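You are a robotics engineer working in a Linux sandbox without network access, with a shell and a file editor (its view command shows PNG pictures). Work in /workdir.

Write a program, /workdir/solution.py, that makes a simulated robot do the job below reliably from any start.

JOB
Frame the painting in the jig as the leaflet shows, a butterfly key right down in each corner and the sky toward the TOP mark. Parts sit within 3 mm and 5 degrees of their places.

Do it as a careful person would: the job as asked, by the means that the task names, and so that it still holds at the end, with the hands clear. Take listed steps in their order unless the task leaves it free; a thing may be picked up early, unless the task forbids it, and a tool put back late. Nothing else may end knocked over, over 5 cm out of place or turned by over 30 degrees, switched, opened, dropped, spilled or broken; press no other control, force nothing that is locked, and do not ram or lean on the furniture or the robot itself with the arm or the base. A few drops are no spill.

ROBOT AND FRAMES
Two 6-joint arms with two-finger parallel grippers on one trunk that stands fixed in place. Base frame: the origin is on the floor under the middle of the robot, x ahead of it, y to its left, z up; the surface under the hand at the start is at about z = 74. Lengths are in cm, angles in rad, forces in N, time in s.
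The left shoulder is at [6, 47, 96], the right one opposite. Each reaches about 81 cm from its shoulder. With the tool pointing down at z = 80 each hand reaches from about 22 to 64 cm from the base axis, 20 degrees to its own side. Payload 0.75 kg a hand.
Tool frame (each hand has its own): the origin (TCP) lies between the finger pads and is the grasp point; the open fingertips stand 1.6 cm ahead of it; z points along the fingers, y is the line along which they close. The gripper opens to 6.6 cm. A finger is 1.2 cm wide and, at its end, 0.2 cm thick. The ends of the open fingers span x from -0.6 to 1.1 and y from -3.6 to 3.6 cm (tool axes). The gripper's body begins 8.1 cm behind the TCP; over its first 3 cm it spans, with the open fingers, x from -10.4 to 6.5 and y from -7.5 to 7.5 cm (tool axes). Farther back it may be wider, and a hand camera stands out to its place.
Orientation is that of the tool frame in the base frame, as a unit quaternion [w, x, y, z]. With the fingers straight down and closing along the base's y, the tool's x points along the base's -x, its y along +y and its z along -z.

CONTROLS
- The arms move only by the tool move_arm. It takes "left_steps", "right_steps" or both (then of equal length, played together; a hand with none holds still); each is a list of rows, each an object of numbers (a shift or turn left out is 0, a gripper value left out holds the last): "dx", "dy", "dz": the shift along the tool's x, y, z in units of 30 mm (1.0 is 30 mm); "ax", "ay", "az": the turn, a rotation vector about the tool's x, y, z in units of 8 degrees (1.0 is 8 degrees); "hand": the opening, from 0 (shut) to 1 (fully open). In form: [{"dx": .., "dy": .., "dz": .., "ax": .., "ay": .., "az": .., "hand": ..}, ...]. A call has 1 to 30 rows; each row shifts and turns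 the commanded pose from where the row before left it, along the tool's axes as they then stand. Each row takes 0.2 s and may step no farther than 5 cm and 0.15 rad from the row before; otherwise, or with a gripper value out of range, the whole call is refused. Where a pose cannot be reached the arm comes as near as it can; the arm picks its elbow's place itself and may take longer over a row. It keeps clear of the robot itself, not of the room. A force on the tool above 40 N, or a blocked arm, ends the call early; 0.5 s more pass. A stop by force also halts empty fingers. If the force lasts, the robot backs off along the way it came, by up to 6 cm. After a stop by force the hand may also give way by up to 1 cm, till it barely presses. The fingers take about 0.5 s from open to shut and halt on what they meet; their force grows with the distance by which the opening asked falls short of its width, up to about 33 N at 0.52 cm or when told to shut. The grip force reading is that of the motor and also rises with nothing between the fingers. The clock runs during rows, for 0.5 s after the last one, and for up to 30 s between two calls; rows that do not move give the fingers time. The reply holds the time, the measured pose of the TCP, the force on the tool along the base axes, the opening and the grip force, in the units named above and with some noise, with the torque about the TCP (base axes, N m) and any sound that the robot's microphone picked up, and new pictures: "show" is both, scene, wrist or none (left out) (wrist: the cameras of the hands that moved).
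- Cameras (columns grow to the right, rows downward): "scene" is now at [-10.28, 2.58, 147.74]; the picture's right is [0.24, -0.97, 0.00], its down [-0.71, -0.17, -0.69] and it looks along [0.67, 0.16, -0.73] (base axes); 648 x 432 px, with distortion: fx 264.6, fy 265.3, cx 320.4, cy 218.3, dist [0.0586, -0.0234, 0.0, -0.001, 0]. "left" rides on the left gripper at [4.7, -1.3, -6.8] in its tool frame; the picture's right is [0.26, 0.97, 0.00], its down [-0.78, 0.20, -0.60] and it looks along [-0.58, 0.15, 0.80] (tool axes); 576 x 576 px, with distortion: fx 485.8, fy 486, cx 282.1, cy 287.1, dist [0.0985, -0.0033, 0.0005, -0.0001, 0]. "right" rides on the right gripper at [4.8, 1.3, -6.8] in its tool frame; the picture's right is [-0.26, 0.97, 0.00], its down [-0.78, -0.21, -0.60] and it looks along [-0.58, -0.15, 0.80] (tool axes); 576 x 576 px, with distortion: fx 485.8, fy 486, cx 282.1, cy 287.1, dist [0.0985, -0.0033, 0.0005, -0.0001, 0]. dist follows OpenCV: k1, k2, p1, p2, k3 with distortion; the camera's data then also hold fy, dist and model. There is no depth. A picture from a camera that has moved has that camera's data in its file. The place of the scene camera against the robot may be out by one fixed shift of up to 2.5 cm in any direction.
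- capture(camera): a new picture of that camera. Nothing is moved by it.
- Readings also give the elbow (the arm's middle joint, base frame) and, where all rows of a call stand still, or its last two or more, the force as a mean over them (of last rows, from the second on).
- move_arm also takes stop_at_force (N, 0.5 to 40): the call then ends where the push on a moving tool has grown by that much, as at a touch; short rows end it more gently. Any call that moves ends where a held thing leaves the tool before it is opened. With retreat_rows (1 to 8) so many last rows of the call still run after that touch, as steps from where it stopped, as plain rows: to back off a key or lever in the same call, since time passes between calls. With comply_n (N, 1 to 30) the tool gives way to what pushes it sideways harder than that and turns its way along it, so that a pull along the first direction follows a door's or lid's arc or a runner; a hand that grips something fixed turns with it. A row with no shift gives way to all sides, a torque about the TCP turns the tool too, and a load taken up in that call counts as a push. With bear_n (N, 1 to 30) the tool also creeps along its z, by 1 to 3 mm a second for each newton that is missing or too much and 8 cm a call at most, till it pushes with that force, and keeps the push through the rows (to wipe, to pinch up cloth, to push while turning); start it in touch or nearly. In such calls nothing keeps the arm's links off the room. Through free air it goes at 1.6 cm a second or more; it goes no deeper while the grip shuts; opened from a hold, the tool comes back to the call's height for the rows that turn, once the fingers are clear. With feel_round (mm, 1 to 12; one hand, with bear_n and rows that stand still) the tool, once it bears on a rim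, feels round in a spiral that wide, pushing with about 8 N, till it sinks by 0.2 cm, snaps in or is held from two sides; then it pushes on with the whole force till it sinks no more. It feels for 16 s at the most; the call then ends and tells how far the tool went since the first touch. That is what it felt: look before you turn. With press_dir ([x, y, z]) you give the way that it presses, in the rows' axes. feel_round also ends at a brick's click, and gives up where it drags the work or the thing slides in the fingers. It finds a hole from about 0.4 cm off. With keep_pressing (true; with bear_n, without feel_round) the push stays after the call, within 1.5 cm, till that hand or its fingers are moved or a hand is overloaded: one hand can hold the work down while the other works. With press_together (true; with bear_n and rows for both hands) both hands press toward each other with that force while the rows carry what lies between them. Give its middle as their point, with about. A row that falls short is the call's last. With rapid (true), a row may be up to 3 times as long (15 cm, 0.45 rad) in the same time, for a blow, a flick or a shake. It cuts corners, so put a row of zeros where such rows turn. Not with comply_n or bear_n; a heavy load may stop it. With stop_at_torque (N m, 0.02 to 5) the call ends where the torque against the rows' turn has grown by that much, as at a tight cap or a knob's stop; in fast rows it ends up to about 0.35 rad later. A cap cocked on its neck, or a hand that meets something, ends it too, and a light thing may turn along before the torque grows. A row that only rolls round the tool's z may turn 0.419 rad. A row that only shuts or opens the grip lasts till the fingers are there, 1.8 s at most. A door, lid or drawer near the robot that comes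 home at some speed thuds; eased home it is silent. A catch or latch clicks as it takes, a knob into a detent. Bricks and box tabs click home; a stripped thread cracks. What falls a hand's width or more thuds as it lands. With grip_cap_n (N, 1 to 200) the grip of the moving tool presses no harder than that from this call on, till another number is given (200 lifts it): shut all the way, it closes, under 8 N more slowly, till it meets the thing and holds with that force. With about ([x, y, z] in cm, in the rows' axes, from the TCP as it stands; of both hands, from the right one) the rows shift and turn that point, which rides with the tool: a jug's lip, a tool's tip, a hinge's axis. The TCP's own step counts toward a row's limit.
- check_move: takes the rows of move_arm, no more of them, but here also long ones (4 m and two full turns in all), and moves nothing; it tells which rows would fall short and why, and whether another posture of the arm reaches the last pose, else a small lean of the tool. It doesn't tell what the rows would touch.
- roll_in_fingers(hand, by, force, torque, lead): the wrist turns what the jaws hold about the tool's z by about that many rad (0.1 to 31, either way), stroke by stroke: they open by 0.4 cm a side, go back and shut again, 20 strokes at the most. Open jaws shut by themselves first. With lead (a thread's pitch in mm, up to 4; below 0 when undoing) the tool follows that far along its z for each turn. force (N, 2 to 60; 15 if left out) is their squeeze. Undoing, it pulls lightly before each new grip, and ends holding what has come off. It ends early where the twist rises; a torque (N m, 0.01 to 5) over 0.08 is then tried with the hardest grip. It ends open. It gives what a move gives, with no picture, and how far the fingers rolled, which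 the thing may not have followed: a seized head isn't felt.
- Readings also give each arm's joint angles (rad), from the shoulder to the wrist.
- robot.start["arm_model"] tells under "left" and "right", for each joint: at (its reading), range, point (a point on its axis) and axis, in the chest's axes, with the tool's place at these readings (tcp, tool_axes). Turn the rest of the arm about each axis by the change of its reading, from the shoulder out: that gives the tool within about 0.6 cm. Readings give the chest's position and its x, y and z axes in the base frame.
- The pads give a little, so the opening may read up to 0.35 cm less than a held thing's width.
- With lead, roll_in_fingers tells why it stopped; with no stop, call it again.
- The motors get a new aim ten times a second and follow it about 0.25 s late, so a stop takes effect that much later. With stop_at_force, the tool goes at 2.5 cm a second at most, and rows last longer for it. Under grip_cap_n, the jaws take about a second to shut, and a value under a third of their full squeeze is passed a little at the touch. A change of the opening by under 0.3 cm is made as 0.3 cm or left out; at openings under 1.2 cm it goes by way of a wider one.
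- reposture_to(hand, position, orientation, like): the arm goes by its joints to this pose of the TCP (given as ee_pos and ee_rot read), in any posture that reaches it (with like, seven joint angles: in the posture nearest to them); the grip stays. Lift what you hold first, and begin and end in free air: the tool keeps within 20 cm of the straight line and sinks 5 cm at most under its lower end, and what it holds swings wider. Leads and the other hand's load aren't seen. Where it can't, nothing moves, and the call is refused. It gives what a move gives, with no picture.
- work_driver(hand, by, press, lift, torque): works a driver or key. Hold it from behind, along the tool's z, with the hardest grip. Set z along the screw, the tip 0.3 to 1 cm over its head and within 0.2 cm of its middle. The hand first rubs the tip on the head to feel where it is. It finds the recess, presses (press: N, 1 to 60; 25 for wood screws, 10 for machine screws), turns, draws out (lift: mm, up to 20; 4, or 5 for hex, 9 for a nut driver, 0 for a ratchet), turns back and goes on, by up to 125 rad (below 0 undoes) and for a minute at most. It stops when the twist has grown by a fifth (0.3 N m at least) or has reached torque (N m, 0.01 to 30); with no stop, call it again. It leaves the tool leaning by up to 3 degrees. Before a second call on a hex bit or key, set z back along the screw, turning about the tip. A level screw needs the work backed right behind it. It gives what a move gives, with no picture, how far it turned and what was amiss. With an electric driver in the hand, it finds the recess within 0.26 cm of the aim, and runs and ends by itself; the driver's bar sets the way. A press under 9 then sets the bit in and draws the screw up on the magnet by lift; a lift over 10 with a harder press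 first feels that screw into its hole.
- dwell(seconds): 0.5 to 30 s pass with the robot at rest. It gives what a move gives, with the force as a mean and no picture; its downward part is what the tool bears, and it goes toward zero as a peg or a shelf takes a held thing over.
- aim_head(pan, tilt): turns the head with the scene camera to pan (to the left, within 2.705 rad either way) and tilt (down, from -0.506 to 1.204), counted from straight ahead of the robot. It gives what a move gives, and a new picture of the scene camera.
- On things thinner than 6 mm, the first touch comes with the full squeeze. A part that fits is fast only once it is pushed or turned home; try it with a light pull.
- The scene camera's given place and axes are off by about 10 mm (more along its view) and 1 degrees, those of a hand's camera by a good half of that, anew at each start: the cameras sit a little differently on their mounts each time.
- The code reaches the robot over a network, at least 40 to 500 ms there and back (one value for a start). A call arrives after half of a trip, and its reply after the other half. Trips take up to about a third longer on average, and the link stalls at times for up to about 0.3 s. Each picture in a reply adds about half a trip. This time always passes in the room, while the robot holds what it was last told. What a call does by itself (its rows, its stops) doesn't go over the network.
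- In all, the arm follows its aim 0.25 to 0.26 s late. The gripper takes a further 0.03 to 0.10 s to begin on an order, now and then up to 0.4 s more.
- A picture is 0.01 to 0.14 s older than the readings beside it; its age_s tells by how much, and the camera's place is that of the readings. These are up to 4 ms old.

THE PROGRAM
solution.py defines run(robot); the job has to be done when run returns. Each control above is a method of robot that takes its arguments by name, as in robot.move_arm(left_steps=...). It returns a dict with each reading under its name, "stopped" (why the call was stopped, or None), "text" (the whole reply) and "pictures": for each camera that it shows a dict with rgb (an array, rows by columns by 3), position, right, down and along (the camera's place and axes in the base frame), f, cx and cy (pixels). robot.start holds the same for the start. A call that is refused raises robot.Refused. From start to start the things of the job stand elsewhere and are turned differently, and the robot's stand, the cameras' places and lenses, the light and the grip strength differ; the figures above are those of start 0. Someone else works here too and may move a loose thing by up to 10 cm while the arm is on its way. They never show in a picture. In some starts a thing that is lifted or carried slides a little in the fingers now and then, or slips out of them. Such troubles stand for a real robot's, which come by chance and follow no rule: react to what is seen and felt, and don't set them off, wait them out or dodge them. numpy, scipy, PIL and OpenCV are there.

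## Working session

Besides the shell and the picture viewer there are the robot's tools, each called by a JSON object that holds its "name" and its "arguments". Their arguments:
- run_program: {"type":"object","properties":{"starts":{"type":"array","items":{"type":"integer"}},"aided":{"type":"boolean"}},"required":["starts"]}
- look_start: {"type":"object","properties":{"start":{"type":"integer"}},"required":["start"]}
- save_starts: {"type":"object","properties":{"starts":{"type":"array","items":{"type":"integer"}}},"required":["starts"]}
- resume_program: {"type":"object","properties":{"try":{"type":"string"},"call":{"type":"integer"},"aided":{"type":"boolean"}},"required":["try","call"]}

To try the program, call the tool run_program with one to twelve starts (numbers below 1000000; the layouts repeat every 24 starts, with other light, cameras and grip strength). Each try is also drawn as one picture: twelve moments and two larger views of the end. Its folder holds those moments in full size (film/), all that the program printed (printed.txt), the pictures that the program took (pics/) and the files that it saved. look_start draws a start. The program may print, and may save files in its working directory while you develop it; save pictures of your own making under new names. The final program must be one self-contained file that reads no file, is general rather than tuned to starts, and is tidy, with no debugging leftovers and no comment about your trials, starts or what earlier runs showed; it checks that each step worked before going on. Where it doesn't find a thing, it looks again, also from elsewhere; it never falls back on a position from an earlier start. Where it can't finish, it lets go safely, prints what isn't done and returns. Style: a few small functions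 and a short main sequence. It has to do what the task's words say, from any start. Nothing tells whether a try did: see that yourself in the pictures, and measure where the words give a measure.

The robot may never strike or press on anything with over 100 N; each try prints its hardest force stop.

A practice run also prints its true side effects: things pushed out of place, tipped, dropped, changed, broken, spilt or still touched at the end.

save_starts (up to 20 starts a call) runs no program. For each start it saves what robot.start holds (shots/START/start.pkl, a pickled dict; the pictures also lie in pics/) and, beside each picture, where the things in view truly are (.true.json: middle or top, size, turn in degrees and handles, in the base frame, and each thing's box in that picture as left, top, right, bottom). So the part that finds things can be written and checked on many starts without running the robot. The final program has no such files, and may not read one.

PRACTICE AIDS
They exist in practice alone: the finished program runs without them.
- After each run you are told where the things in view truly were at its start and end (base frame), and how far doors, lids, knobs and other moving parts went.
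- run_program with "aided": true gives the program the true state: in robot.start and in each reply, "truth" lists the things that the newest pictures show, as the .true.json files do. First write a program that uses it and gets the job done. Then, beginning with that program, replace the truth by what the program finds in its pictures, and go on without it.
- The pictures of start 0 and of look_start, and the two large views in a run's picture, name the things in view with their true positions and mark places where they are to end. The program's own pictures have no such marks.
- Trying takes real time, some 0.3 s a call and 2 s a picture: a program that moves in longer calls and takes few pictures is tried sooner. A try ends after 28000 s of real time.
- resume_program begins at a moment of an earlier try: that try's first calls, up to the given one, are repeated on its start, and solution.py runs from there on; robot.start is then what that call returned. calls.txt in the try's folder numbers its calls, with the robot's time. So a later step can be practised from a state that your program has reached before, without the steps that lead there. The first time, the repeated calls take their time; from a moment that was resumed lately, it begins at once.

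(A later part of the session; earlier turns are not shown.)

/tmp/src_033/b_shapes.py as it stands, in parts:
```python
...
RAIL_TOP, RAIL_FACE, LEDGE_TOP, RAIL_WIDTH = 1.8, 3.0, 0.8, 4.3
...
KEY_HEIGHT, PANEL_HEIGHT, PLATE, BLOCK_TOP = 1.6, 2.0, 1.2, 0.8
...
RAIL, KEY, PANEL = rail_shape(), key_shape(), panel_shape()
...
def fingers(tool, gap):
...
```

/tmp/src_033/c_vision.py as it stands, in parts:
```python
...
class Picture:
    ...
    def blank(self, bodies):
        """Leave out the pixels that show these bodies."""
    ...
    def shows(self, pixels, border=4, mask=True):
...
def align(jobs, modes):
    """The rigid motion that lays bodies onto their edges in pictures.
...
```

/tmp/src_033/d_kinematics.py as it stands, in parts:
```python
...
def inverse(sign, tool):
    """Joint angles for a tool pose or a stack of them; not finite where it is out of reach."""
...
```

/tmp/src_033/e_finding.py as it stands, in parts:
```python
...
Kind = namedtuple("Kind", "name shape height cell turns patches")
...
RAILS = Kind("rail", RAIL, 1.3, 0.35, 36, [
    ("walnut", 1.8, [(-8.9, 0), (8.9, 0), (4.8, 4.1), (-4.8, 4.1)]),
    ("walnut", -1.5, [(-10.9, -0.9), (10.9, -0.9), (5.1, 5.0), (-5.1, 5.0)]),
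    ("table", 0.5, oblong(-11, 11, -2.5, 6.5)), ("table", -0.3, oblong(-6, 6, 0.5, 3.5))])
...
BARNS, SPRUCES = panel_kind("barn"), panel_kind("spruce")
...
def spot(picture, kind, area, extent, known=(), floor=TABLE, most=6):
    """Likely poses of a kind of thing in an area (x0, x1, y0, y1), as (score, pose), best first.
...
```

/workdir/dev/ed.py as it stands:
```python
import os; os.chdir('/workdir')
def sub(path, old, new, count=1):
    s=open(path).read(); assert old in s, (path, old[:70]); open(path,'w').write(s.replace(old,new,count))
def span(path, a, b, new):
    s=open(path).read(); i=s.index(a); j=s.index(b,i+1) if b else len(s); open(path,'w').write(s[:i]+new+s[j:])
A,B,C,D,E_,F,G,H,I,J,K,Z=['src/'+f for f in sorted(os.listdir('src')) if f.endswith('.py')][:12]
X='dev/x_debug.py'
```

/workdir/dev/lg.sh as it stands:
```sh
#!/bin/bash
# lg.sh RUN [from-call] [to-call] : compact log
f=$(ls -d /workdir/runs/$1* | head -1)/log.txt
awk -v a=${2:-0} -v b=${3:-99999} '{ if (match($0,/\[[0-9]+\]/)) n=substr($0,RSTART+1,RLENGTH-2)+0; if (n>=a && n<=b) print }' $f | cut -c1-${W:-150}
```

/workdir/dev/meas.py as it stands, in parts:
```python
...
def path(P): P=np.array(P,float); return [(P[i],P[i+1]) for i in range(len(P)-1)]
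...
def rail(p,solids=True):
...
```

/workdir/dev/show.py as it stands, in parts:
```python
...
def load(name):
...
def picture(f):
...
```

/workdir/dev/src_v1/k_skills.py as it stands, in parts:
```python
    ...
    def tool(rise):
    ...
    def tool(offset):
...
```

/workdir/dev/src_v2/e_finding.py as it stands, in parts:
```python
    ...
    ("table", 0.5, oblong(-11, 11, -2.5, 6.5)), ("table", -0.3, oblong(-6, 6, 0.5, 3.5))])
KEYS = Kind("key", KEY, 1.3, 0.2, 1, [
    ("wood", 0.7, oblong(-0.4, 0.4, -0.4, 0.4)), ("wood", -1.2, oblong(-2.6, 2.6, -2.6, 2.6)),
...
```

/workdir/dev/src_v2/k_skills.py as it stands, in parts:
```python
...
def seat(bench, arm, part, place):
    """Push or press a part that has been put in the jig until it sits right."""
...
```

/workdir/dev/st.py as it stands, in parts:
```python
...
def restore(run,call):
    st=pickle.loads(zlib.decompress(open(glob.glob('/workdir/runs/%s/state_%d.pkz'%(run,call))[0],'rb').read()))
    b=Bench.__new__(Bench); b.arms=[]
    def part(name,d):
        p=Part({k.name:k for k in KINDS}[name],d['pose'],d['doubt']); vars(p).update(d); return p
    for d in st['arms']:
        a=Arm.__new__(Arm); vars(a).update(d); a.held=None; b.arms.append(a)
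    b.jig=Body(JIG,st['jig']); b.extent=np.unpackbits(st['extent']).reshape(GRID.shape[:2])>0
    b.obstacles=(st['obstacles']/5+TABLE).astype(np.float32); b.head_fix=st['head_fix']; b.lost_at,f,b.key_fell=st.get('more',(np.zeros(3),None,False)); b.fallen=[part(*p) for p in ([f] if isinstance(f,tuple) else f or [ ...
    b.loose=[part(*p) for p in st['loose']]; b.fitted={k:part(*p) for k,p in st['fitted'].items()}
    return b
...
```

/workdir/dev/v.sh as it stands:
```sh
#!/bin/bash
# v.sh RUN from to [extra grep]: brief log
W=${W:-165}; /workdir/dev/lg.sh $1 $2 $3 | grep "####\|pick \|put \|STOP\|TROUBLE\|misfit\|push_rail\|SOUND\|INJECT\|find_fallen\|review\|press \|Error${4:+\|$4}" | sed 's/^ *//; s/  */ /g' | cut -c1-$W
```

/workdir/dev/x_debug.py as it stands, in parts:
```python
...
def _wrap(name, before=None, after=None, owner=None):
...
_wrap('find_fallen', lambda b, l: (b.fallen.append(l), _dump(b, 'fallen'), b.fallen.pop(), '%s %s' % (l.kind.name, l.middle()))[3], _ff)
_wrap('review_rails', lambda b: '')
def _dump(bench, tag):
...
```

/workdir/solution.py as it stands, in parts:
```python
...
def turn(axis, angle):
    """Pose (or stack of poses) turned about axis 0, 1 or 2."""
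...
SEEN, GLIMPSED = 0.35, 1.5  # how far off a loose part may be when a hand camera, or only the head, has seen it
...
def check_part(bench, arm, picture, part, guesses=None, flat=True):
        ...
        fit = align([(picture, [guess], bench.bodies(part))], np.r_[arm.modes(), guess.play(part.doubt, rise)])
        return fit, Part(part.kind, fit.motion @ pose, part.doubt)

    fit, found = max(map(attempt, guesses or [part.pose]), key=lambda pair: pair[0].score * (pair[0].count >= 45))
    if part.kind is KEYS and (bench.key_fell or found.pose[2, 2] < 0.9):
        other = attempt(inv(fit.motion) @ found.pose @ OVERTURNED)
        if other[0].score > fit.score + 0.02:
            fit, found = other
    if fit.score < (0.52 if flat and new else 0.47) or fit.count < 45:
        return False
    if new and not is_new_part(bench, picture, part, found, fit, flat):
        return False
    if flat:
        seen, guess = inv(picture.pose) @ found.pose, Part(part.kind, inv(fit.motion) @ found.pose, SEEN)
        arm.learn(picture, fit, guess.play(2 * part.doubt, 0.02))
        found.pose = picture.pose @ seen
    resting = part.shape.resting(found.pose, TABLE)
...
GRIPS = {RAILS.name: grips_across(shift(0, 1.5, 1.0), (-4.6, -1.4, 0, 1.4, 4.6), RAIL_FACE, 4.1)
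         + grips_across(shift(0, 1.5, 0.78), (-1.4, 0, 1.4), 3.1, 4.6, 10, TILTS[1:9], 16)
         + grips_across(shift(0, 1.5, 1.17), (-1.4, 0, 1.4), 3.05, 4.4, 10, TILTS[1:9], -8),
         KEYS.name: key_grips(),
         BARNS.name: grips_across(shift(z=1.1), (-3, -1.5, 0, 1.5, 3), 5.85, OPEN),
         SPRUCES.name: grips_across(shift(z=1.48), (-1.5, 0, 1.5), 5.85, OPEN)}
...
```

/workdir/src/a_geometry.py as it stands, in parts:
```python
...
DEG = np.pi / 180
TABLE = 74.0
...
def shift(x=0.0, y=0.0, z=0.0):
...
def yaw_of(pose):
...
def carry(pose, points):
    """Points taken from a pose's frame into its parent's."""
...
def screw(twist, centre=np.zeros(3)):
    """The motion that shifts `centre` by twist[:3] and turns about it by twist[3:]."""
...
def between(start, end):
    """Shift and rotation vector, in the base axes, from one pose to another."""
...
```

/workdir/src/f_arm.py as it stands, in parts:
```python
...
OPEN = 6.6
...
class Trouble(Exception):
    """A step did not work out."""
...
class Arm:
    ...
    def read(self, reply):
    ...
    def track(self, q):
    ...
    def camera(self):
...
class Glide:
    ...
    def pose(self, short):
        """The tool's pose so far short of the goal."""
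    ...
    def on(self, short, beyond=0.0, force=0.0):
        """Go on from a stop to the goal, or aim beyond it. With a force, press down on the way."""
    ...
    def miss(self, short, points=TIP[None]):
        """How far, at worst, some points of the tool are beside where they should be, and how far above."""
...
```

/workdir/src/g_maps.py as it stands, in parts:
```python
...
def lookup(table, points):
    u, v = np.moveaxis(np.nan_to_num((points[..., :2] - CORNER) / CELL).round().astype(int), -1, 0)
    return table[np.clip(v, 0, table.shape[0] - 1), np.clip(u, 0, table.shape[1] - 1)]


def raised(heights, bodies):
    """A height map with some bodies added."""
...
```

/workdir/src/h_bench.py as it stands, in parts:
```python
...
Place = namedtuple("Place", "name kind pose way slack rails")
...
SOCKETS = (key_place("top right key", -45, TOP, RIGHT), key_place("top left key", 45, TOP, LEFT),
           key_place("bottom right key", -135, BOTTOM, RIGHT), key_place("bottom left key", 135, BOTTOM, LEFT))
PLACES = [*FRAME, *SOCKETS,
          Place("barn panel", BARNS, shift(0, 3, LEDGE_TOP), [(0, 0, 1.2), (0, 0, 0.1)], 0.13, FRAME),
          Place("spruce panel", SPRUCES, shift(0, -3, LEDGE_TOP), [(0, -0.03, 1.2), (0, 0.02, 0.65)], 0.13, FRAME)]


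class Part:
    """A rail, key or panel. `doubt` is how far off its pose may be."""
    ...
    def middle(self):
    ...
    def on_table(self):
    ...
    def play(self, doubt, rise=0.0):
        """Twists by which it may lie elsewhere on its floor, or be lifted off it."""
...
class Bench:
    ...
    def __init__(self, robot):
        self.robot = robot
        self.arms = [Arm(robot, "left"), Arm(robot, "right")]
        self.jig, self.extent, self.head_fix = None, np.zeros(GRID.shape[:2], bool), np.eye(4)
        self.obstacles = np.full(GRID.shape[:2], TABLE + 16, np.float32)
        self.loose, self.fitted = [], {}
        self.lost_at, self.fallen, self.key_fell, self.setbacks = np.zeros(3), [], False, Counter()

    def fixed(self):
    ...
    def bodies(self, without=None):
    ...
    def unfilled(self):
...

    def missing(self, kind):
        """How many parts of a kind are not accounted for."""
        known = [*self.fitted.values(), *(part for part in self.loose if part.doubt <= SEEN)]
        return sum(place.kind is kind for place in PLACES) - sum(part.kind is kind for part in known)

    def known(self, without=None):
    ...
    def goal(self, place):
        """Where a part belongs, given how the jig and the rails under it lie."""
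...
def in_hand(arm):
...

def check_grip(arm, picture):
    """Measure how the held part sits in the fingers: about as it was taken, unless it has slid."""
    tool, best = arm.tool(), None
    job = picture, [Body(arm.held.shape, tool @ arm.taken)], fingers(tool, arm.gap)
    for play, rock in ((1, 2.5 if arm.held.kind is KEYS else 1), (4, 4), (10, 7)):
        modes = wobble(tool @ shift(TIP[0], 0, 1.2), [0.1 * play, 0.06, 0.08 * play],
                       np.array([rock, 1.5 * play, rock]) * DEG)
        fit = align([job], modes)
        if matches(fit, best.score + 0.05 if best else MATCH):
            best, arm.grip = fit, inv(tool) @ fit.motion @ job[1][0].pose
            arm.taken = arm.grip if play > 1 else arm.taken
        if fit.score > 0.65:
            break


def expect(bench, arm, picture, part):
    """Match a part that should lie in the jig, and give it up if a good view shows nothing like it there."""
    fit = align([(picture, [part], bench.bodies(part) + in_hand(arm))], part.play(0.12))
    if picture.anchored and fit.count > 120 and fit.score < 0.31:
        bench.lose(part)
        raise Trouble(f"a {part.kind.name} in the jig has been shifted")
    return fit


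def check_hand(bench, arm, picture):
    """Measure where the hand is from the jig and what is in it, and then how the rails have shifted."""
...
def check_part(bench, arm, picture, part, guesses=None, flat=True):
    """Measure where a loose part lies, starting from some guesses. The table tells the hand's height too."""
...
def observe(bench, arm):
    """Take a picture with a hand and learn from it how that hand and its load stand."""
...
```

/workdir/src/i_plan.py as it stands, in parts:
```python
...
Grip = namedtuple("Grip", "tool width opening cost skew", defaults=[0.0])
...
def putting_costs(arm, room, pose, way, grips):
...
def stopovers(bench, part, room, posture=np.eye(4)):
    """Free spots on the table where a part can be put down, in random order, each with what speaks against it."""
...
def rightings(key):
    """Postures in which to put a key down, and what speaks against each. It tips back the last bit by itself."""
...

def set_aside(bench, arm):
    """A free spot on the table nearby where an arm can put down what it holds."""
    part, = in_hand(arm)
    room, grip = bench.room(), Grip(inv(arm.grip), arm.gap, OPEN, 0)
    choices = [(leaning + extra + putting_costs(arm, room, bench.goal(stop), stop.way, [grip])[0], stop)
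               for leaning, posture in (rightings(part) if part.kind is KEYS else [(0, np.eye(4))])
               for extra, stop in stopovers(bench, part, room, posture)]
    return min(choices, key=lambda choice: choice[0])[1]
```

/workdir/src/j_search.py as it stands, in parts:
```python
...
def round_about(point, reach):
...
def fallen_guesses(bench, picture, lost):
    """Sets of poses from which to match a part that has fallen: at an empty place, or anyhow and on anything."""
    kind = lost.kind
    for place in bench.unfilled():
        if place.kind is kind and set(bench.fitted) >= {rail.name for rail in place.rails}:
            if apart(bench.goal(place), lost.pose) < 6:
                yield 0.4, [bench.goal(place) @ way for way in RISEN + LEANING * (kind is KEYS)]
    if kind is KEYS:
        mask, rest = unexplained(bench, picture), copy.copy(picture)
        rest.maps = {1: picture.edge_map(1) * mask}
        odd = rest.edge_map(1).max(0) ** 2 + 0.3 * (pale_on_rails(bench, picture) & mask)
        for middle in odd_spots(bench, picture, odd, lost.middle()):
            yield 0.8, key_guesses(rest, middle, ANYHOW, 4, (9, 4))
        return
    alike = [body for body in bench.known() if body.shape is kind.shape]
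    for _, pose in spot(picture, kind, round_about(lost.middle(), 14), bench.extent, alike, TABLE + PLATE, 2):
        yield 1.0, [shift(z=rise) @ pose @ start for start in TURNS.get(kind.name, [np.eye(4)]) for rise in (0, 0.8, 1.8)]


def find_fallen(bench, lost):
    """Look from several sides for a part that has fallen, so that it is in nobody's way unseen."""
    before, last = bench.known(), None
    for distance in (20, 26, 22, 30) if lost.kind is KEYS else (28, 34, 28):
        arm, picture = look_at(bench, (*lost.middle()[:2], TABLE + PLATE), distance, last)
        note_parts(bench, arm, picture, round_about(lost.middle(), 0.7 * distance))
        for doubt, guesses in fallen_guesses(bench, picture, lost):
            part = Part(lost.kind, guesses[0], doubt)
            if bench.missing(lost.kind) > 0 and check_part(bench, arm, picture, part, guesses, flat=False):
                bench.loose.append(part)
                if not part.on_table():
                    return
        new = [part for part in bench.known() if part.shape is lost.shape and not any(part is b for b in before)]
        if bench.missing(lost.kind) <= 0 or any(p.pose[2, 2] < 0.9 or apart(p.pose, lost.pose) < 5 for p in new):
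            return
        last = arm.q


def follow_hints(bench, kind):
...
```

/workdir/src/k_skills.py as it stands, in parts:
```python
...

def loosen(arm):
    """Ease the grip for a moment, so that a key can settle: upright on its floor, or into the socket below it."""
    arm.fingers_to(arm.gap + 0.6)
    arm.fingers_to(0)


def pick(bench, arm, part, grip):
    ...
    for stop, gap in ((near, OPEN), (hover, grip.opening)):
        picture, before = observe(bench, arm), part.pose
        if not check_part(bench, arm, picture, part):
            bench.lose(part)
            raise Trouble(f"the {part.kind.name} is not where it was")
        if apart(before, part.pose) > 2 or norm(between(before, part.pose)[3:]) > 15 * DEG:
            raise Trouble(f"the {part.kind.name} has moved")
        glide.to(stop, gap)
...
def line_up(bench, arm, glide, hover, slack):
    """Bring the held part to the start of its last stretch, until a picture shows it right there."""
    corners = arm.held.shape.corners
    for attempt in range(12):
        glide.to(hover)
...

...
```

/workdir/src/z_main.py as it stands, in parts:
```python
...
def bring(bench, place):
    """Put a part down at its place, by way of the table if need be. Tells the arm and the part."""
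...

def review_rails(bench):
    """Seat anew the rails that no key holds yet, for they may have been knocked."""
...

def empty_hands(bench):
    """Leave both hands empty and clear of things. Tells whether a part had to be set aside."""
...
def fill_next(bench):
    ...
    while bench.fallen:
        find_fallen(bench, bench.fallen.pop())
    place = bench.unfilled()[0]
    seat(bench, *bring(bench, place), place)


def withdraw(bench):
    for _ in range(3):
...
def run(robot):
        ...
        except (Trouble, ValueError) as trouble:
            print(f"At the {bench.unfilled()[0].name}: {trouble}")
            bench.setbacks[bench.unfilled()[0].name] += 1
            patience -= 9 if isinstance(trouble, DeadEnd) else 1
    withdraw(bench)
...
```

View /workdir/dev/m.png

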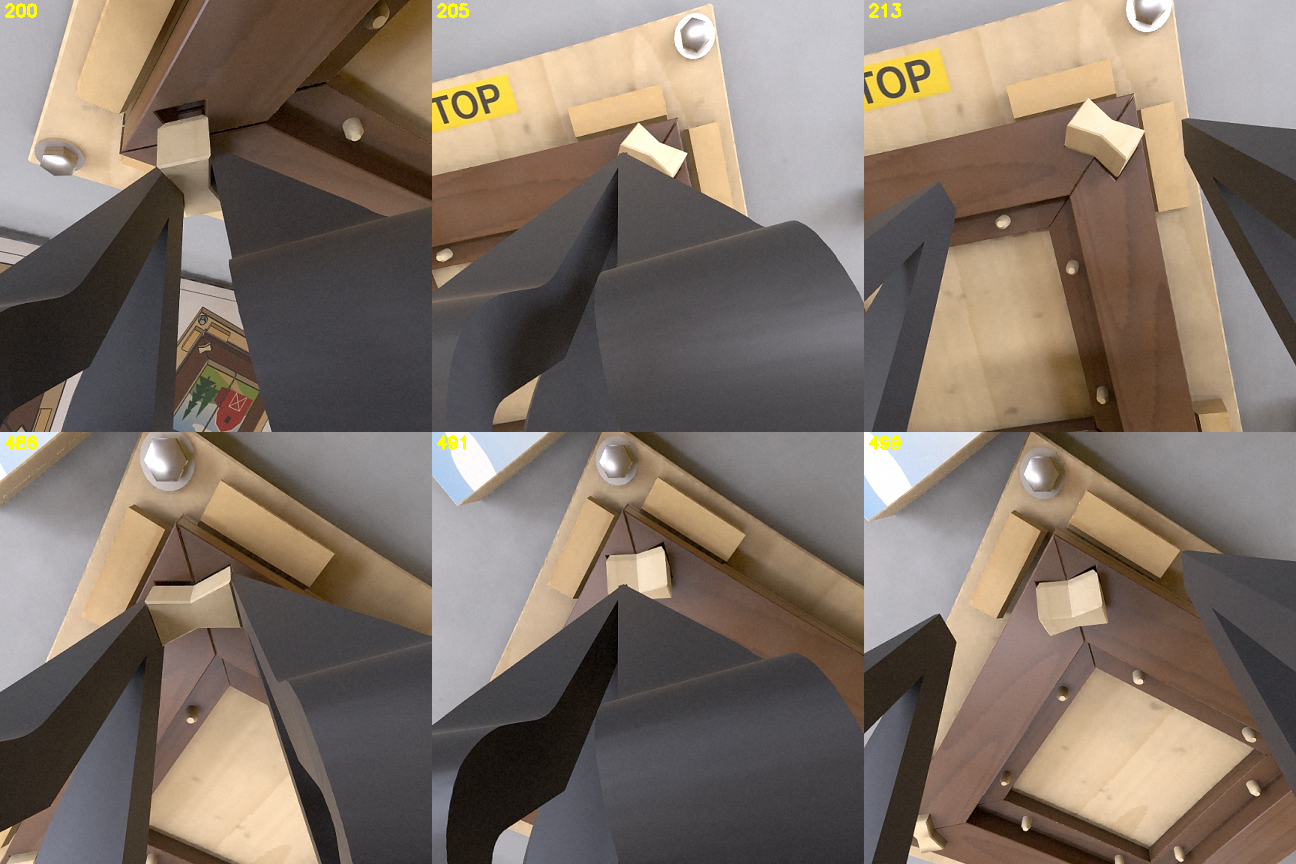

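```bash
cd /workdir; cp -r src /tmp/src_035; python3 - <<'E'
import sys; sys.path.insert(0,'dev')
from ed import *
# (a) dark rails
sub(E_,'''KEYS = Kind("key"''','''DARK_RAILS = RAILS._replace(patches=[("dark", weight, outline) for _, weight, outline in RAILS.patches[:2]])
KEYS = Kind("key"''')
sub(E_,'''        return table
    ratio''','''        return table
    if name == "dark":
        return np.clip(-0.5 - 4 * colours.mean(-1), 0, 1).astype(np.float32)
    ratio''')
sub(J,'''    for _, pose in spot(picture, kind, round_about(lost.middle(), 14), bench.extent, alike, TABLE + PLATE, 2):
''','''    for _, pose in spot(picture, DARK_RAILS if kind is RAILS else kind, round_about(lost.middle(), 14),
                        bench.extent, alike, TABLE + PLATE, 3):
''')
# (b)
sub(K,'''    corners = arm.held.shape.corners
    for attempt in range(12):''','''    corners, grip = arm.held.shape.corners, arm.grip
    for attempt in range(12):''')
sub(K,'''            observe(bench, arm)
        beside, above = glide.miss(hover, carry(arm.grip, corners))
''','''            observe(bench, arm)
        if abs(between(grip, arm.grip)[3]) > 12 * DEG:
            raise Trouble(f"something is in the way of the {arm.held.kind.name}")
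        beside, above = glide.miss(hover, carry(arm.grip, corners))
''')
# (c)
span(I,'def set_aside','','''def set_aside(bench, arm):
    """A free spot on the table nearby where an arm can put down what it holds: flat, or else leaning a little."""
    part, = in_hand(arm)
    room, grip = bench.room(), Grip(inv(arm.grip), arm.gap, OPEN, 0)
    plumb = np.cross(grip.tool[:3, 2], (0, 0, -1))
    leanings = [(50 * share, screw(np.r_[0, 0, 0, share * plumb])) for share in (0, 0.3, 0.6, 1)]
    choices = [(leaning + extra + putting_costs(arm, room, bench.goal(stop), stop.way, [grip])[0], stop)
               for leaning, posture in (rightings(part) + leanings[-1:] if part.kind is KEYS else leanings)
               for extra, stop in stopovers(bench, part, room, posture)]
    return min(choices, key=lambda choice: choice[0])[1]
''')
# (d)
sub(H,'''        self.lost_at, self.fallen, self.key_fell, self.setbacks = np.zeros(3), [], False, Counter()
''','''        self.fallen, self.unfound = [], []
        self.lost_at, self.key_fell, self.setbacks = np.zeros(3), False, Counter()
''')
sub(J,'''    """Look from several sides for a part that has fallen, so that it is in nobody's way unseen."""''','''    """Look from several sides for a part that has fallen, so that it is in nobody's way unseen. Tells if it shows."""''')
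sub(J,'''                if not part.on_table():
                    return
''','''                if not part.on_table():
                    return True
''')
sub(J,'''< 5 for p in new):
            return
        last = arm.q
''','''< 5 for p in new):
            return True
        last = arm.q
    return False
''')
sub(Z,'''        find_fallen(bench, bench.fallen.pop())
''','''        lost = bench.fallen.pop()
        if bench.missing(lost.kind) > 0 and not find_fallen(bench, lost):
            bench.unfound.append(lost)
''')
sub(Z,'''def withdraw(bench):''','''def note_trouble(bench, trouble):
    """Count a setback. What was lost and not found may be in the way, or be needed now, so it is sought again."""
    print(f"At the {bench.unfilled()[0].name}: {trouble}")
    bench.setbacks[bench.unfilled()[0].name] += 1
    if isinstance(trouble, DeadEnd) or any(arm.held and not arm.slipped for arm in bench.arms):
        bench.fallen, bench.unfound = bench.fallen + bench.unfound, []


def withdraw(bench):''')
sub(Z,'''            print(f"At the {bench.unfilled()[0].name}: {trouble}")
            bench.setbacks[bench.unfilled()[0].name] += 1
            patience''','''            note_trouble(bench, trouble)
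            patience''')
# (e)
sub(H,'''    def missing(self, kind):''','''    def unkeyed(self):
        """The places of the fitted rails that no key holds yet."""
        keyed = {rail.name for place in SOCKETS if place.name in self.fitted for rail in place.rails}
        return [place for place in FRAME if place.name in self.fitted and place.name not in keyed]

    def missing(self, kind):''')
sub(H,'''    """Match a part that should lie in the jig, and give it up if a good view shows nothing like it there."""
    fit = align([(picture, [part], bench.bodies(part) + in_hand(arm))], part.play(0.12))
    if picture.anchored and fit.count > 120 and fit.score < 0.31:
''','''    """Match a rail that should lie in the jig. Give up a free one if a good view shows nothing like it there."""
    fit = align([(picture, [part], bench.bodies(part) + in_hand(arm))], part.play(0.12))
    free = part in bench.loose + [bench.fitted[place.name] for place in bench.unkeyed()]
    if free and picture.anchored and fit.count > 120 and fit.score < 0.31:
''')
span(Z,'def review_rails','def empty_hands','''def review(bench, places):
    """Seat some parts anew, for they may have been knocked."""
    for place in places:
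        bench.loose.append(bench.fitted.pop(place.name))
        seat(bench, bench.arms[0], bench.loose[-1], place)


''')
sub(Z,'review_rails(bench)','review(bench, bench.unkeyed())')
sub(Z,'''    seat(bench, *bring(bench, place), place)
''','''    seat(bench, *bring(bench, place), place)
    if not bench.unfilled():
        review(bench, [other for other in PICTURE if other is not place])
''')
sub(H,'''PLACES = [*FRAME, *SOCKETS,
          Place("barn panel", BARNS, shift(0, 3, LEDGE_TOP), [(0, 0, 1.2), (0, 0, 0.1)], 0.13, FRAME),
          Place("spruce panel", SPRUCES, shift(0, -3, LEDGE_TOP), [(0, -0.03, 1.2), (0, 0.02, 0.65)], 0.13, FRAME)]
''','''PICTURE = (Place("barn panel", BARNS, shift(0, 3, LEDGE_TOP), [(0, 0, 1.2), (0, 0, 0.1)], 0.13, FRAME),
           Place("spruce panel", SPRUCES, shift(0, -3, LEDGE_TOP), [(0, -0.03, 1.2), (0, 0.02, 0.65)], 0.13, FRAME))
PLACES = (*FRAME, *SOCKETS, *PICTURE)
''')
# (f)
sub(H,'def check_grip(arm, picture):','def check_grip(bench, arm, picture):')
sub(H,'''fingers(tool, arm.gap)
    for play''','''[*fingers(tool, arm.gap), *bench.fitted.values()]
    for play''')
sub(H,'check_grip(arm, picture)','check_grip(bench, arm, picture)')
sub(K,'''            loosen(arm)
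            observe(bench, arm)
        else:
            glide.on(hover, (0.1 + place.slack / 2) * (last[2] == 0), 15 * tight)
''','''            loosen(arm)
        else:
            glide.on(hover, (0.1 + place.slack / 2) * (last[2] == 0), 15 * tight)
        if tight:
            observe(bench, arm)
''')
sub(X,"_wrap('review_rails', lambda b: '')","_wrap('review', lambda b, pl: str([p.name for p in pl]))")
sub('dev/st.py',"b.setbacks=Counter()","b.setbacks=Counter(); b.unfound=[]")
E
sed -n '/^def put/,/^def let_go/p' src/k_skills.py; cat src/a_geometry.py | sed -n 1,80p; sed -n '/^class Shape/,/^def /p' src/b_shapes.py
```

```text
def put(bench, arm, place):
    """Bring the held part in along its way, watching both it and its place, and let go once it is down."""
    first, last = np.array(place.way)
    observe(bench, arm)
    glide = Glide(arm, lambda: bench.goal(place) @ shift(*last) @ inv(arm.grip),
                  bench.goal(place)[:3, :3] @ (last - first))
    hover, tight = norm(last - first), place.kind is KEYS and bool(place.rails)
    come_near(bench, arm, glide, hover)
    for attempt in range(6 if tight else 3):
        if attempt and not tight:
            look_past(bench, arm)
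            come_near(bench, arm, glide, hover)
        line_up(bench, arm, glide, hover, place.slack)
        if tight and attempt % 2:
            loosen(arm)
        else:
            glide.on(hover, (0.1 + place.slack / 2) * (last[2] == 0), 15 * tight)
        if tight:
            observe(bench, arm)
        if glide.miss(0)[1] < max(0.33 if tight else 0.25, 1.5 * place.slack):
            part = let_go(bench, arm)
            if place.name == "table":
                part.pose = part.shape.resting(part.pose, TABLE)
            return
    raise Trouble(f"the {place.kind.name} does not go in")


def let_go(bench, arm):
"""Frame a two-panel painting in a jig: four mitred rails, four butterfly keys, two panels.

Lengths are in cm and angles in rad. A pose is a 4 x 4 matrix in the base frame.
"""
import copy
import itertools
from collections import Counter, namedtuple

import cv2
import numpy as np
from numpy.linalg import inv, norm
from scipy.spatial import ConvexHull
from scipy.spatial.transform import Rotation

DEG = np.pi / 180
TABLE = 74.0
RANDOM = np.random.default_rng(1)


# ---------------------------------------------------------------- poses

def shift(x=0.0, y=0.0, z=0.0):
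    pose = np.eye(4)
    pose[:3, 3] = x, y, z
    return pose


def turn(axis, angle):
    """Pose (or stack of poses) turned about axis 0, 1 or 2."""
    angle = np.asarray(angle, float)
    pose = np.broadcast_to(np.eye(4), angle.shape + (4, 4)).copy()
    i, j = (axis + 1) % 3, (axis + 2) % 3
    pose[..., i, i] = pose[..., j, j] = np.cos(angle)
    pose[..., j, i], pose[..., i, j] = np.sin(angle), -np.sin(angle)
    return pose


def planar(x, y, z, yaw):
    return shift(x, y, z) @ turn(2, yaw)


def yaw_of(pose):
    return np.arctan2(pose[1, 0], pose[0, 0])


def wrap(angle, period=2 * np.pi):
    return (angle + period / 2) % period - period / 2


def carry(pose, points):
    """Points taken from a pose's frame into its parent's."""
    return np.asarray(points, float) @ pose[:3, :3].T + pose[:3, 3]


def screw(twist, centre=np.zeros(3)):
    """The motion that shifts `centre` by twist[:3] and turns about it by twist[3:]."""
    pose = np.eye(4)
    pose[:3, :3] = Rotation.from_rotvec(twist[3:]).as_matrix()
    pose[:3, 3] = twist[:3] + centre - pose[:3, :3] @ centre
    return pose


def between(start, end):
    """Shift and rotation vector, in the base axes, from one pose to another."""
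    rotation = Rotation.from_matrix(end[:3, :3] @ start[:3, :3].T)
    return np.r_[end[:3, 3] - start[:3, 3], rotation.as_rotvec()]


STILL = np.zeros((0, 6))


def wobble(pose, shifts, turns):
    """Twists about the base origin: typical shifts along, and turns about, a pose's axes."""
    axes = pose[:3, :3].T
    moves = np.c_[axes * np.reshape(shifts, (-1, 1)), np.zeros((3, 3))]
    spins = axes * np.reshape(turns, (-1, 1))
    modes = np.r_[moves, np.c_[np.cross(pose[:3, 3], spins), spins]]
    return modes[norm(modes, axis=1) > 0]


class Shape:
    """Visible edges, sampled every millimetre, and the convex solids that hide them."""

    def __init__(self, edges, solids):
        points, tangents = [], []
        for a, b in edges:
            n = max(2, int(norm(b - a) / 0.1))
            points.append(a + np.outer((np.arange(n) + 0.5) / n, b - a))
            tangents.append(np.tile((b - a) / norm(b - a), (n, 1)))
        self.points, self.tangents = np.concatenate(points), np.concatenate(tangents)
        self.solids = solids
        self.planes = [np.unique(ConvexHull(s).equations.round(5), axis=0) for s in solids]
        self.corners = np.concatenate(solids)
        self.middle, self.size = (self.corners.max(0) + self.corners.min(0)) / 2, np.ptp(self.corners, axis=0)

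    def hides(self, eye, points):
        """Which points lie behind the shape as seen from the eye (all in the shape's frame)."""
        hidden = np.zeros(len(points), bool)
        for planes in self.planes:
            a = planes[:, :3] @ eye + planes[:, 3] + 0.02
            b = points @ planes[:, :3].T + planes[:, 3] + 0.02
            t = a / np.where(a == b, 1e-9, a - b)
            enter = np.where(a > 0, np.where(b <= 0, t, 1), 0).max(1)
            leave = np.where((a <= 0) & (b > 0), t, 1).min(1)
            hidden |= enter < leave
        return hidden

    def gap(self, points):
        """Rough signed distance of points from the shape."""
        return np.min([(points @ p[:, :3].T + p[:, 3]).max(-1) for p in self.planes], axis=0)

    def lowered(self, pose, floor):
        """A pose shifted up or down until the shape touches a floor."""
        return shift(z=floor - carry(pose, self.corners)[:, 2].min()) @ pose

    def resting(self, pose, floor):
        """The nearest pose in which the shape lies on a floor with one of its six sides."""
        axis = pose[:3, np.abs(pose[2, :3]).argmax()]
        spin = Rotation.align_vectors([[0, 0, 1]], [axis * np.sign(axis[2])])[0].as_rotvec()
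        return self.lowered(screw(np.r_[0, 0, 0, spin], carry(pose, self.middle)) @ pose, floor)


Body = namedtuple("Body", "shape pose")


def level(outline, z):
```

```bash
cd /workdir/dev; cat > t_fall2.py <<'E'
"""t_fall2.py RUN...: replay the search for a lost rail on the saved pictures"""
from st import *
from show import load, picture
import re
for run in sys.argv[1:]:
    F,files=load(run); log=open('/workdir/runs/%s/log.txt'%run).read()
    for c0,c1,res in re.findall(r'\[(\d+)\] find_fallen rail .*?\[(\d+)\] =find_fallen ([^\n]*)',log,re.S)[:2]:
        print(run,c0,res.split('|')[0][:110])
        for c in [c for c in sorted(files) if int(c0)<c<=int(c1)]:
            b=restore(run,int(c0)); lost=b.fallen[-1]; pic=picture(files[c]); arm=b.arms['right' in files[c]]
            arm.track(inverse(arm.sign,pic.pose@inv(arm.given_mount))); pic.pose=arm.camera(); pic.blank(fingers(arm.tool(),OPEN)); t=time.time()
            check_hand(b,arm,pic)
            alike=[x for x in b.known() if x.shape is RAIL]
            print('   ',c,[('%.2f'%s,P[:2,3].round(),round(yaw_of(P)/DEG)) for s,P in spot(pic,DARK_RAILS,round_about(lost.middle(),14),b.extent,alike,TABLE+PLATE,3)])
            for n,(doubt,guesses) in enumerate(fallen_guesses(b,pic,lost)):
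                p=Part(lost.kind,guesses[0],doubt)
                if check_part(b,arm,pic,p,guesses,flat=False): print('      found',n,p.pose[:3,3],yaw_of(p.pose)/DEG,np.arccos(p.pose[2,2].clip(-1,1))/DEG,'%.0fs'%(time.time()-t),flush=True); b.loose.append(p)
E
python3 t_fall2.py 035_start134 035_start117 033_start113 033_start110 033_start109 032_start79 2>&1 | cut -c1-200
```

```text
035_start134 65 [] 
    67 [('0.71', array([48., -2.]), 110), ('0.52', array([43.,  6.]), -80), ('0.48', array([49.,  5.]), 60)]
      found 1 [48.25 -1.25 75.08] 105.86079046721605 0.8224733189906709 3s
    69 [('0.67', array([48., -2.]), 110), ('0.45', array([43., -6.]), -30), ('0.38', array([50., -3.]), 90)]
      found 1 [48.22 -1.35 75.2 ] 105.41515341342833 2.2940508309846432 4s
    71 [('0.71', array([48., -2.]), 110), ('0.51', array([48.,  5.]), 70), ('0.44', array([ 40., -13.]), -160)]
      found 1 [48.25 -1.26 75.07] 105.89173081802889 0.8888988353771744 4s
035_start134 199 ['(54.59 26.53 74.85 y92.5 t5.3) mid [52.53 26.48 75.93]'] 
    202 [('0.72', array([55., 26.]), 90), ('0.63', array([71., 31.]), -40), ('0.58', array([50., 33.]), -90)]
      found 2 [54.46 29.88 74.79] 92.51775193866398 4.911475945793442 7s
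    204 [('0.64', array([54., 27.]), 90), ('0.56', array([64., 35.]), -40), ('0.52', array([68., 40.]), 180)]
    206 [('0.72', array([55., 26.]), 90), ('0.64', array([73., 29.]), -40), ('0.60', array([50., 33.]), -90)]
      found 0 [54.6  26.54 74.86] 92.50741793108443 5.170089892979829 3s
      found 1 [74.15 33.63 78.71] 144.80706441572005 72.07364399026767 5s
      found 2 [54.4  31.18 74.82] 92.50590713368861 4.742706093935707 6s
035_start117 686 ['(50.04 7.97 75.25 y179.8 t1.9) mid [50.03  5.79 76.08]'] 
    689 [('0.56', array([48.,  8.]), 180), ('0.39', array([46.,  2.]), 40), ('0.38', array([54.,  2.]), -40)]
    692 [('0.61', array([49.,  8.]), 180), ('0.42', array([48., -2.]), 20), ('0.40', array([47., 10.]), 180)]
      found 0 [50.03  7.95 75.29] 179.81957495262563 1.036844345863326 3s
033_start113 46 ['(30.90 20.00 74.00 y-5.7 t0.0) mid [31.11 22.14 74.9 ]', '(34.31 27.46 74.00 y-0.1 t0.0) mid [34.31 29.61 74
    48 [('0.63', array([34., 27.]), 0), ('0.57', array([28., 25.]), 60), ('0.42', array([31., 25.]), 90)]
      found 0 [34.29 27.44 74.  ] -0.06940817510025614 0.0 3s
033_start113 118 ['(49.46 21.30 75.03 y132.8 t8.1) mid [47.88 19.99 76.14]'] 
    120 [('0.60', array([49., 22.]), 130), ('0.47', array([41., 25.]), -50), ('0.44', array([52., 13.]), -40)]
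      found 0 [49.47 21.31 75.05] 132.7200183932875 8.321029514487169 4s
      found 1 [49.38 21.28 75.17] 132.95159149088795 8.4946806781877 7s
033_start110 89 ['(43.57 -5.77 75.04 y-89.3 t1.3) mid [45.73 -5.73 75.9 ]'] 
    91 [('0.73', array([44., -6.]), -90), ('0.48', array([41., -3.]), -90), ('0.35', array([32.,  4.]), 70)]
      found 0 [43.59 -5.76 75.  ] -89.33459185706134 0.6064173934282515 2s
032_start79 89 ['(36.73 -9.93 74.98 y-88.0 t0.4) mid [38.88 -9.85 75.88]'] 
    91 [('0.70', array([ 37., -10.]), -90), ('0.55', array([26.,  3.]), 80), ('0.41', array([40., -1.]), 100)]
      found 0 [36.73 -9.93 74.98] -87.98023156322897 0.4006728514380511 2s
```

```bash
cd /workdir; grep -h -A1 "is_new_part True" runs/03[1235]_*/log.txt | grep -B1 "check_part True.* mid " | grep -v "^--" | paste - - | sed 's/  */ /g' | awk '{print}' | cut -c1-150 | sort -k4 | head -80
```

```text
 [539] =is_new_part True s0.52 n118 clear -0.24	 [539] =check_part True (52.25 -0.46 75.60 y98.4 t80.1) mid [53.03 -0.34 75.74] []
 [365] =is_new_part True s0.55 n97 clear 0.02	 [365] =check_part True (33.76 10.98 76.82 y-134.7 t1.8) mid [33.79 10.99 77.62] []
 [109] =is_new_part True s0.56 n159 clear -0.14	 [109] =check_part True (41.51 -0.77 75.69 y-90.5 t0.6) mid [43.66 -0.79 76.6 ] [([43.3, -2.0, 76.1], 
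 [234] =is_new_part True s0.57 n82 clear -0.22	 [234] =check_part True (68.41 0.02 74.34 y-91.0 t65.7) mid [69.14 -0.02 74.67] []
 [692] =is_new_part True s0.58 n113 clear -0.30	 [692] =check_part True (50.04 7.97 75.25 y179.8 t1.9) mid [50.03 5.79 76.08] []
 [270] =is_new_part True s0.58 n86 clear -0.05	 [270] =check_part True (55.88 -9.35 78.14 y35.3 t93.3) mid [55.29 -9.89 78.09] []
 [359] =is_new_part True s0.58 n96 clear -0.26	 [359] =check_part True (34.25 10.48 76.81 y-134.5 t5.6) mid [34.32 10.44 77.6 ] []
 [404] =is_new_part True s0.59 n89 clear -0.21	 [404] =check_part True (37.64 7.55 75.80 y-89.2 t91.7) mid [36.84 7.54 75.78] []
 [470] =is_new_part True s0.60 n73 clear 0.02	 [470] =check_part True (33.98 -30.50 74.65 y-40.4 t90.0) mid [ 34.5 -29.89 74.65] []
 [206] =is_new_part True s0.61 n358 clear 0.52	 [206] =check_part True (54.59 26.53 74.85 y92.5 t5.3) mid [52.53 26.48 75.93] []
 [278] =is_new_part True s0.62 n105 clear 0.05	 [278] =check_part True (35.81 4.18 74.65 y54.6 t90.0) mid [36.46 3.72 74.65] []
 [236] =is_new_part True s0.63 n269 clear -0.10	 [236] =check_part True (48.86 25.55 74.29 y92.3 t3.9) mid [46.65 25.48 75.05] []
 [516] =is_new_part True s0.63 n79 clear 0.03	 [516] =check_part True (50.99 -32.20 75.10 y-110.6 t90.0) mid [ 50.6 -31.5 75.1] []
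 [344] =is_new_part True s0.65 n138 clear 0.07	 [344] =check_part True (50.51 5.90 77.07 y136.5 t49.8) mid [50.09 5.46 77.59] []
 [182] =is_new_part True s0.66 n74 clear 0.09	 [182] =check_part True (29.47 -35.03 74.65 y-21.8 t90.0) mid [ 29.17 -35.77 74.65] []
 [120] =is_new_part True s0.67 n337 clear -0.19	 [120] =check_part True (49.46 21.30 75.03 y132.8 t8.1) mid [47.88 19.99 76.14] []
 [255] =is_new_part True s0.67 n51 clear -0.30	 [255] =check_part True (87.41 20.98 75.01 y157.7 t93.5) mid [87.15 20.23 74.96] []
 [512] =is_new_part True s0.67 n85 clear -0.01	 [512] =check_part True (51.01 -32.19 75.10 y86.7 t90.0) mid [ 50.61 -31.49 75.1 ] []
 [402] =is_new_part True s0.67 n86 clear -0.17	 [402] =check_part True (47.34 0.82 76.17 y21.1 t91.1) mid [48.14 0.87 76.15] []
 [684] =is_new_part True s0.69 n102 clear 0.01	 [684] =check_part True (64.52 -6.77 74.68 y-121.3 t90.5) mid [63.83 -6.36 74.68] [([65.0, -5.5, 74.6],
 [427] =is_new_part True s0.70 n117 clear -0.02	 [427] =check_part True (50.28 5.58 76.20 y136.7 t5.6) mid [50.24 5.64 76.99] []
 [505] =is_new_part True s0.72 n131 clear -0.03	 [505] =check_part True (42.36 -8.72 76.82 y-45.7 t37.7) mid [42.72 -8.39 77.46] []
 [221] =is_new_part True s0.72 n150 clear 0.01	 [221] =check_part True (57.45 -8.79 76.92 y47.1 t34.8) mid [57.84 -9.04 77.58] []
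 [469] =is_new_part True s0.73 n122 clear -0.05	 [469] =check_part True (45.19 5.48 76.83 y-135.4 t7.4) mid [45.2 5.37 77.62] []
 [118] =is_new_part True s0.73 n332 clear -0.08	 [118] =check_part True (42.82 9.56 74.99 y-65.1 t7.0) mid [44.79 10.56 75.75] []
 [121] =is_new_part True s0.73 n333 clear -0.29	 [121] =check_part True (43.70 -2.33 75.14 y-90.2 t2.2) mid [45.88 -2.35 75.96] [([43.4, -1.8, 76.1], 
 [421] =is_new_part True s0.76 n96 clear 0.04	 [421] =check_part True (61.94 -22.99 74.65 y19.7 t90.0) mid [ 62.21 -23.75 74.65] []
 [116] =is_new_part True s0.78 n219 clear -0.17	 [116] =check_part True (50.78 6.81 77.20 y177.2 t4.5) mid [50.65 4.61 77.93] [([50.4, 3.5, 77.9], 178
 [1068] =is_new_part True s0.78 n225 clear -0.30	 [1068] =check_part True (37.51 -4.48 75.78 y8.8 t1.0) mid [37.16 -2.35 76.67] []
 [193] =is_new_part True s0.78 n353 clear -0.27	 [193] =check_part True (50.70 -13.24 76.00 y0.2 t13.7) mid [ 50.7 -10.94 76.36] []
 [495] =is_new_part True s0.82 n254 clear 0.05	 [495] =check_part True (36.68 0.81 76.33 y-166.1 t22.0) mid [36.31 0.73 77.25] []
 [91] =is_new_part True s0.82 n283 clear -0.27	 [91] =check_part True (36.73 -9.93 74.98 y-88.0 t0.4) mid [38.88 -9.85 75.88] []
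 [740] =is_new_part True s0.83 n216 clear -0.34	 [740] =check_part True (59.72 -0.71 74.93 y89.2 t0.6) mid [57.56 -0.68 75.8 ] [([57.2, -1.8, 76.1], 9
 [512] =is_new_part True s0.83 n243 clear -0.19	 [512] =check_part True (59.28 -0.99 75.06 y89.5 t0.3) mid [57.13 -0.96 75.96] [([56.9, -2.0, 76.1], 9
 [91] =is_new_part True s0.83 n329 clear -0.30	 [91] =check_part True (43.57 -5.77 75.04 y-89.3 t1.3) mid [45.73 -5.73 75.9 ] []
 [909] =is_new_part True s0.85 n277 clear -0.33	 [909] =check_part True (53.29 5.69 75.85 y92.7 t11.9) mid [51. 5.58 76.29] []
 [60] =is_new_part True s0.86 n283 clear -0.20	 [60] =check_part True (58.03 -2.92 75.19 y110.3 t1.5) mid [55.99 -3.65 76.06] [([53.5, -3.3, 76.1], 11
 [860] =is_new_part True s0.87 n200 clear -0.28	 [860] =check_part True (59.39 -1.04 74.97 y89.5 t0.5) mid [57.23 -1.03 75.86] [([56.9, -2.0, 76.1], 9
 [531] =is_new_part True s0.88 n174 clear -0.21	 [531] =check_part True (53.10 -9.84 76.82 y-73.3 t0.6) mid [53.09 -9.84 77.82] []
 [1086] =is_new_part True s0.89 n264 clear -0.09	 [1086] =check_part True (36.27 -0.28 75.13 y-29.1 t0.2) mid [37.32 1.61 76.03] []
 [508] =is_new_part True s0.90 n180 clear -0.21	 [508] =check_part True (52.68 1.04 75.90 y-0.2 t1.8) mid [52.69 1.01 76.9 ] []
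 [827] =is_new_part True s0.95 n67 clear -0.38	 [827] =check_part True (56.11 -1.88 75.23 y-90.2 t0.4) mid [58.26 -1.88 76.11] [([56.9, -2.1, 76.1], 9
```

```bash
cd /workdir; python3 - <<'E'
import sys; sys.path.insert(0,'dev')
from ed import *
sub(H,'(0.52 if flat and new else 0.47)','(0.52 if new else 0.47)')
sub(J,'bench.extent, alike, TABLE + PLATE, 3):','bench.extent, alike, TABLE + PLATE, 2):')
E
sed -i 's/find_fallen\\|review/find_fallen\\|review/' dev/v.sh; python3 dev/build.py && python3 -m pyflakes solution.py 2>&1 | head; cd dev; python3 - <<'E'
from tru import *
b=restore('035_start134',116); a=b.arms[0]
p=[p for p in b.loose if p.kind is RAILS and p.doubt<=SEEN][0]; b.loose.remove(p); a.held=p
for roll in (0,15,45):
    g=GRIPS['rail'][46]; a.grip=turn(0,roll*DEG)@inv(g.tool); t=time.time(); st=set_aside(b,a); G=b.goal(st); print(roll,G[:3,3],np.arccos(G[2,2])/DEG,putting_costs(a,b.room(),G,st.way,[Grip(inv(a.grip),3,OPEN,0)]),time.time()-t)
E
```

```text
python3.13: No module named pyflakes
0 [39. 26. 74.] 0.0 [0.] 3.294473648071289
15 [39. 28. 74.] 0.0 [0.] 3.3371429443359375
45 [39.  28.  75.4] 13.588887268211476 [0.] 3.345764398574829
```

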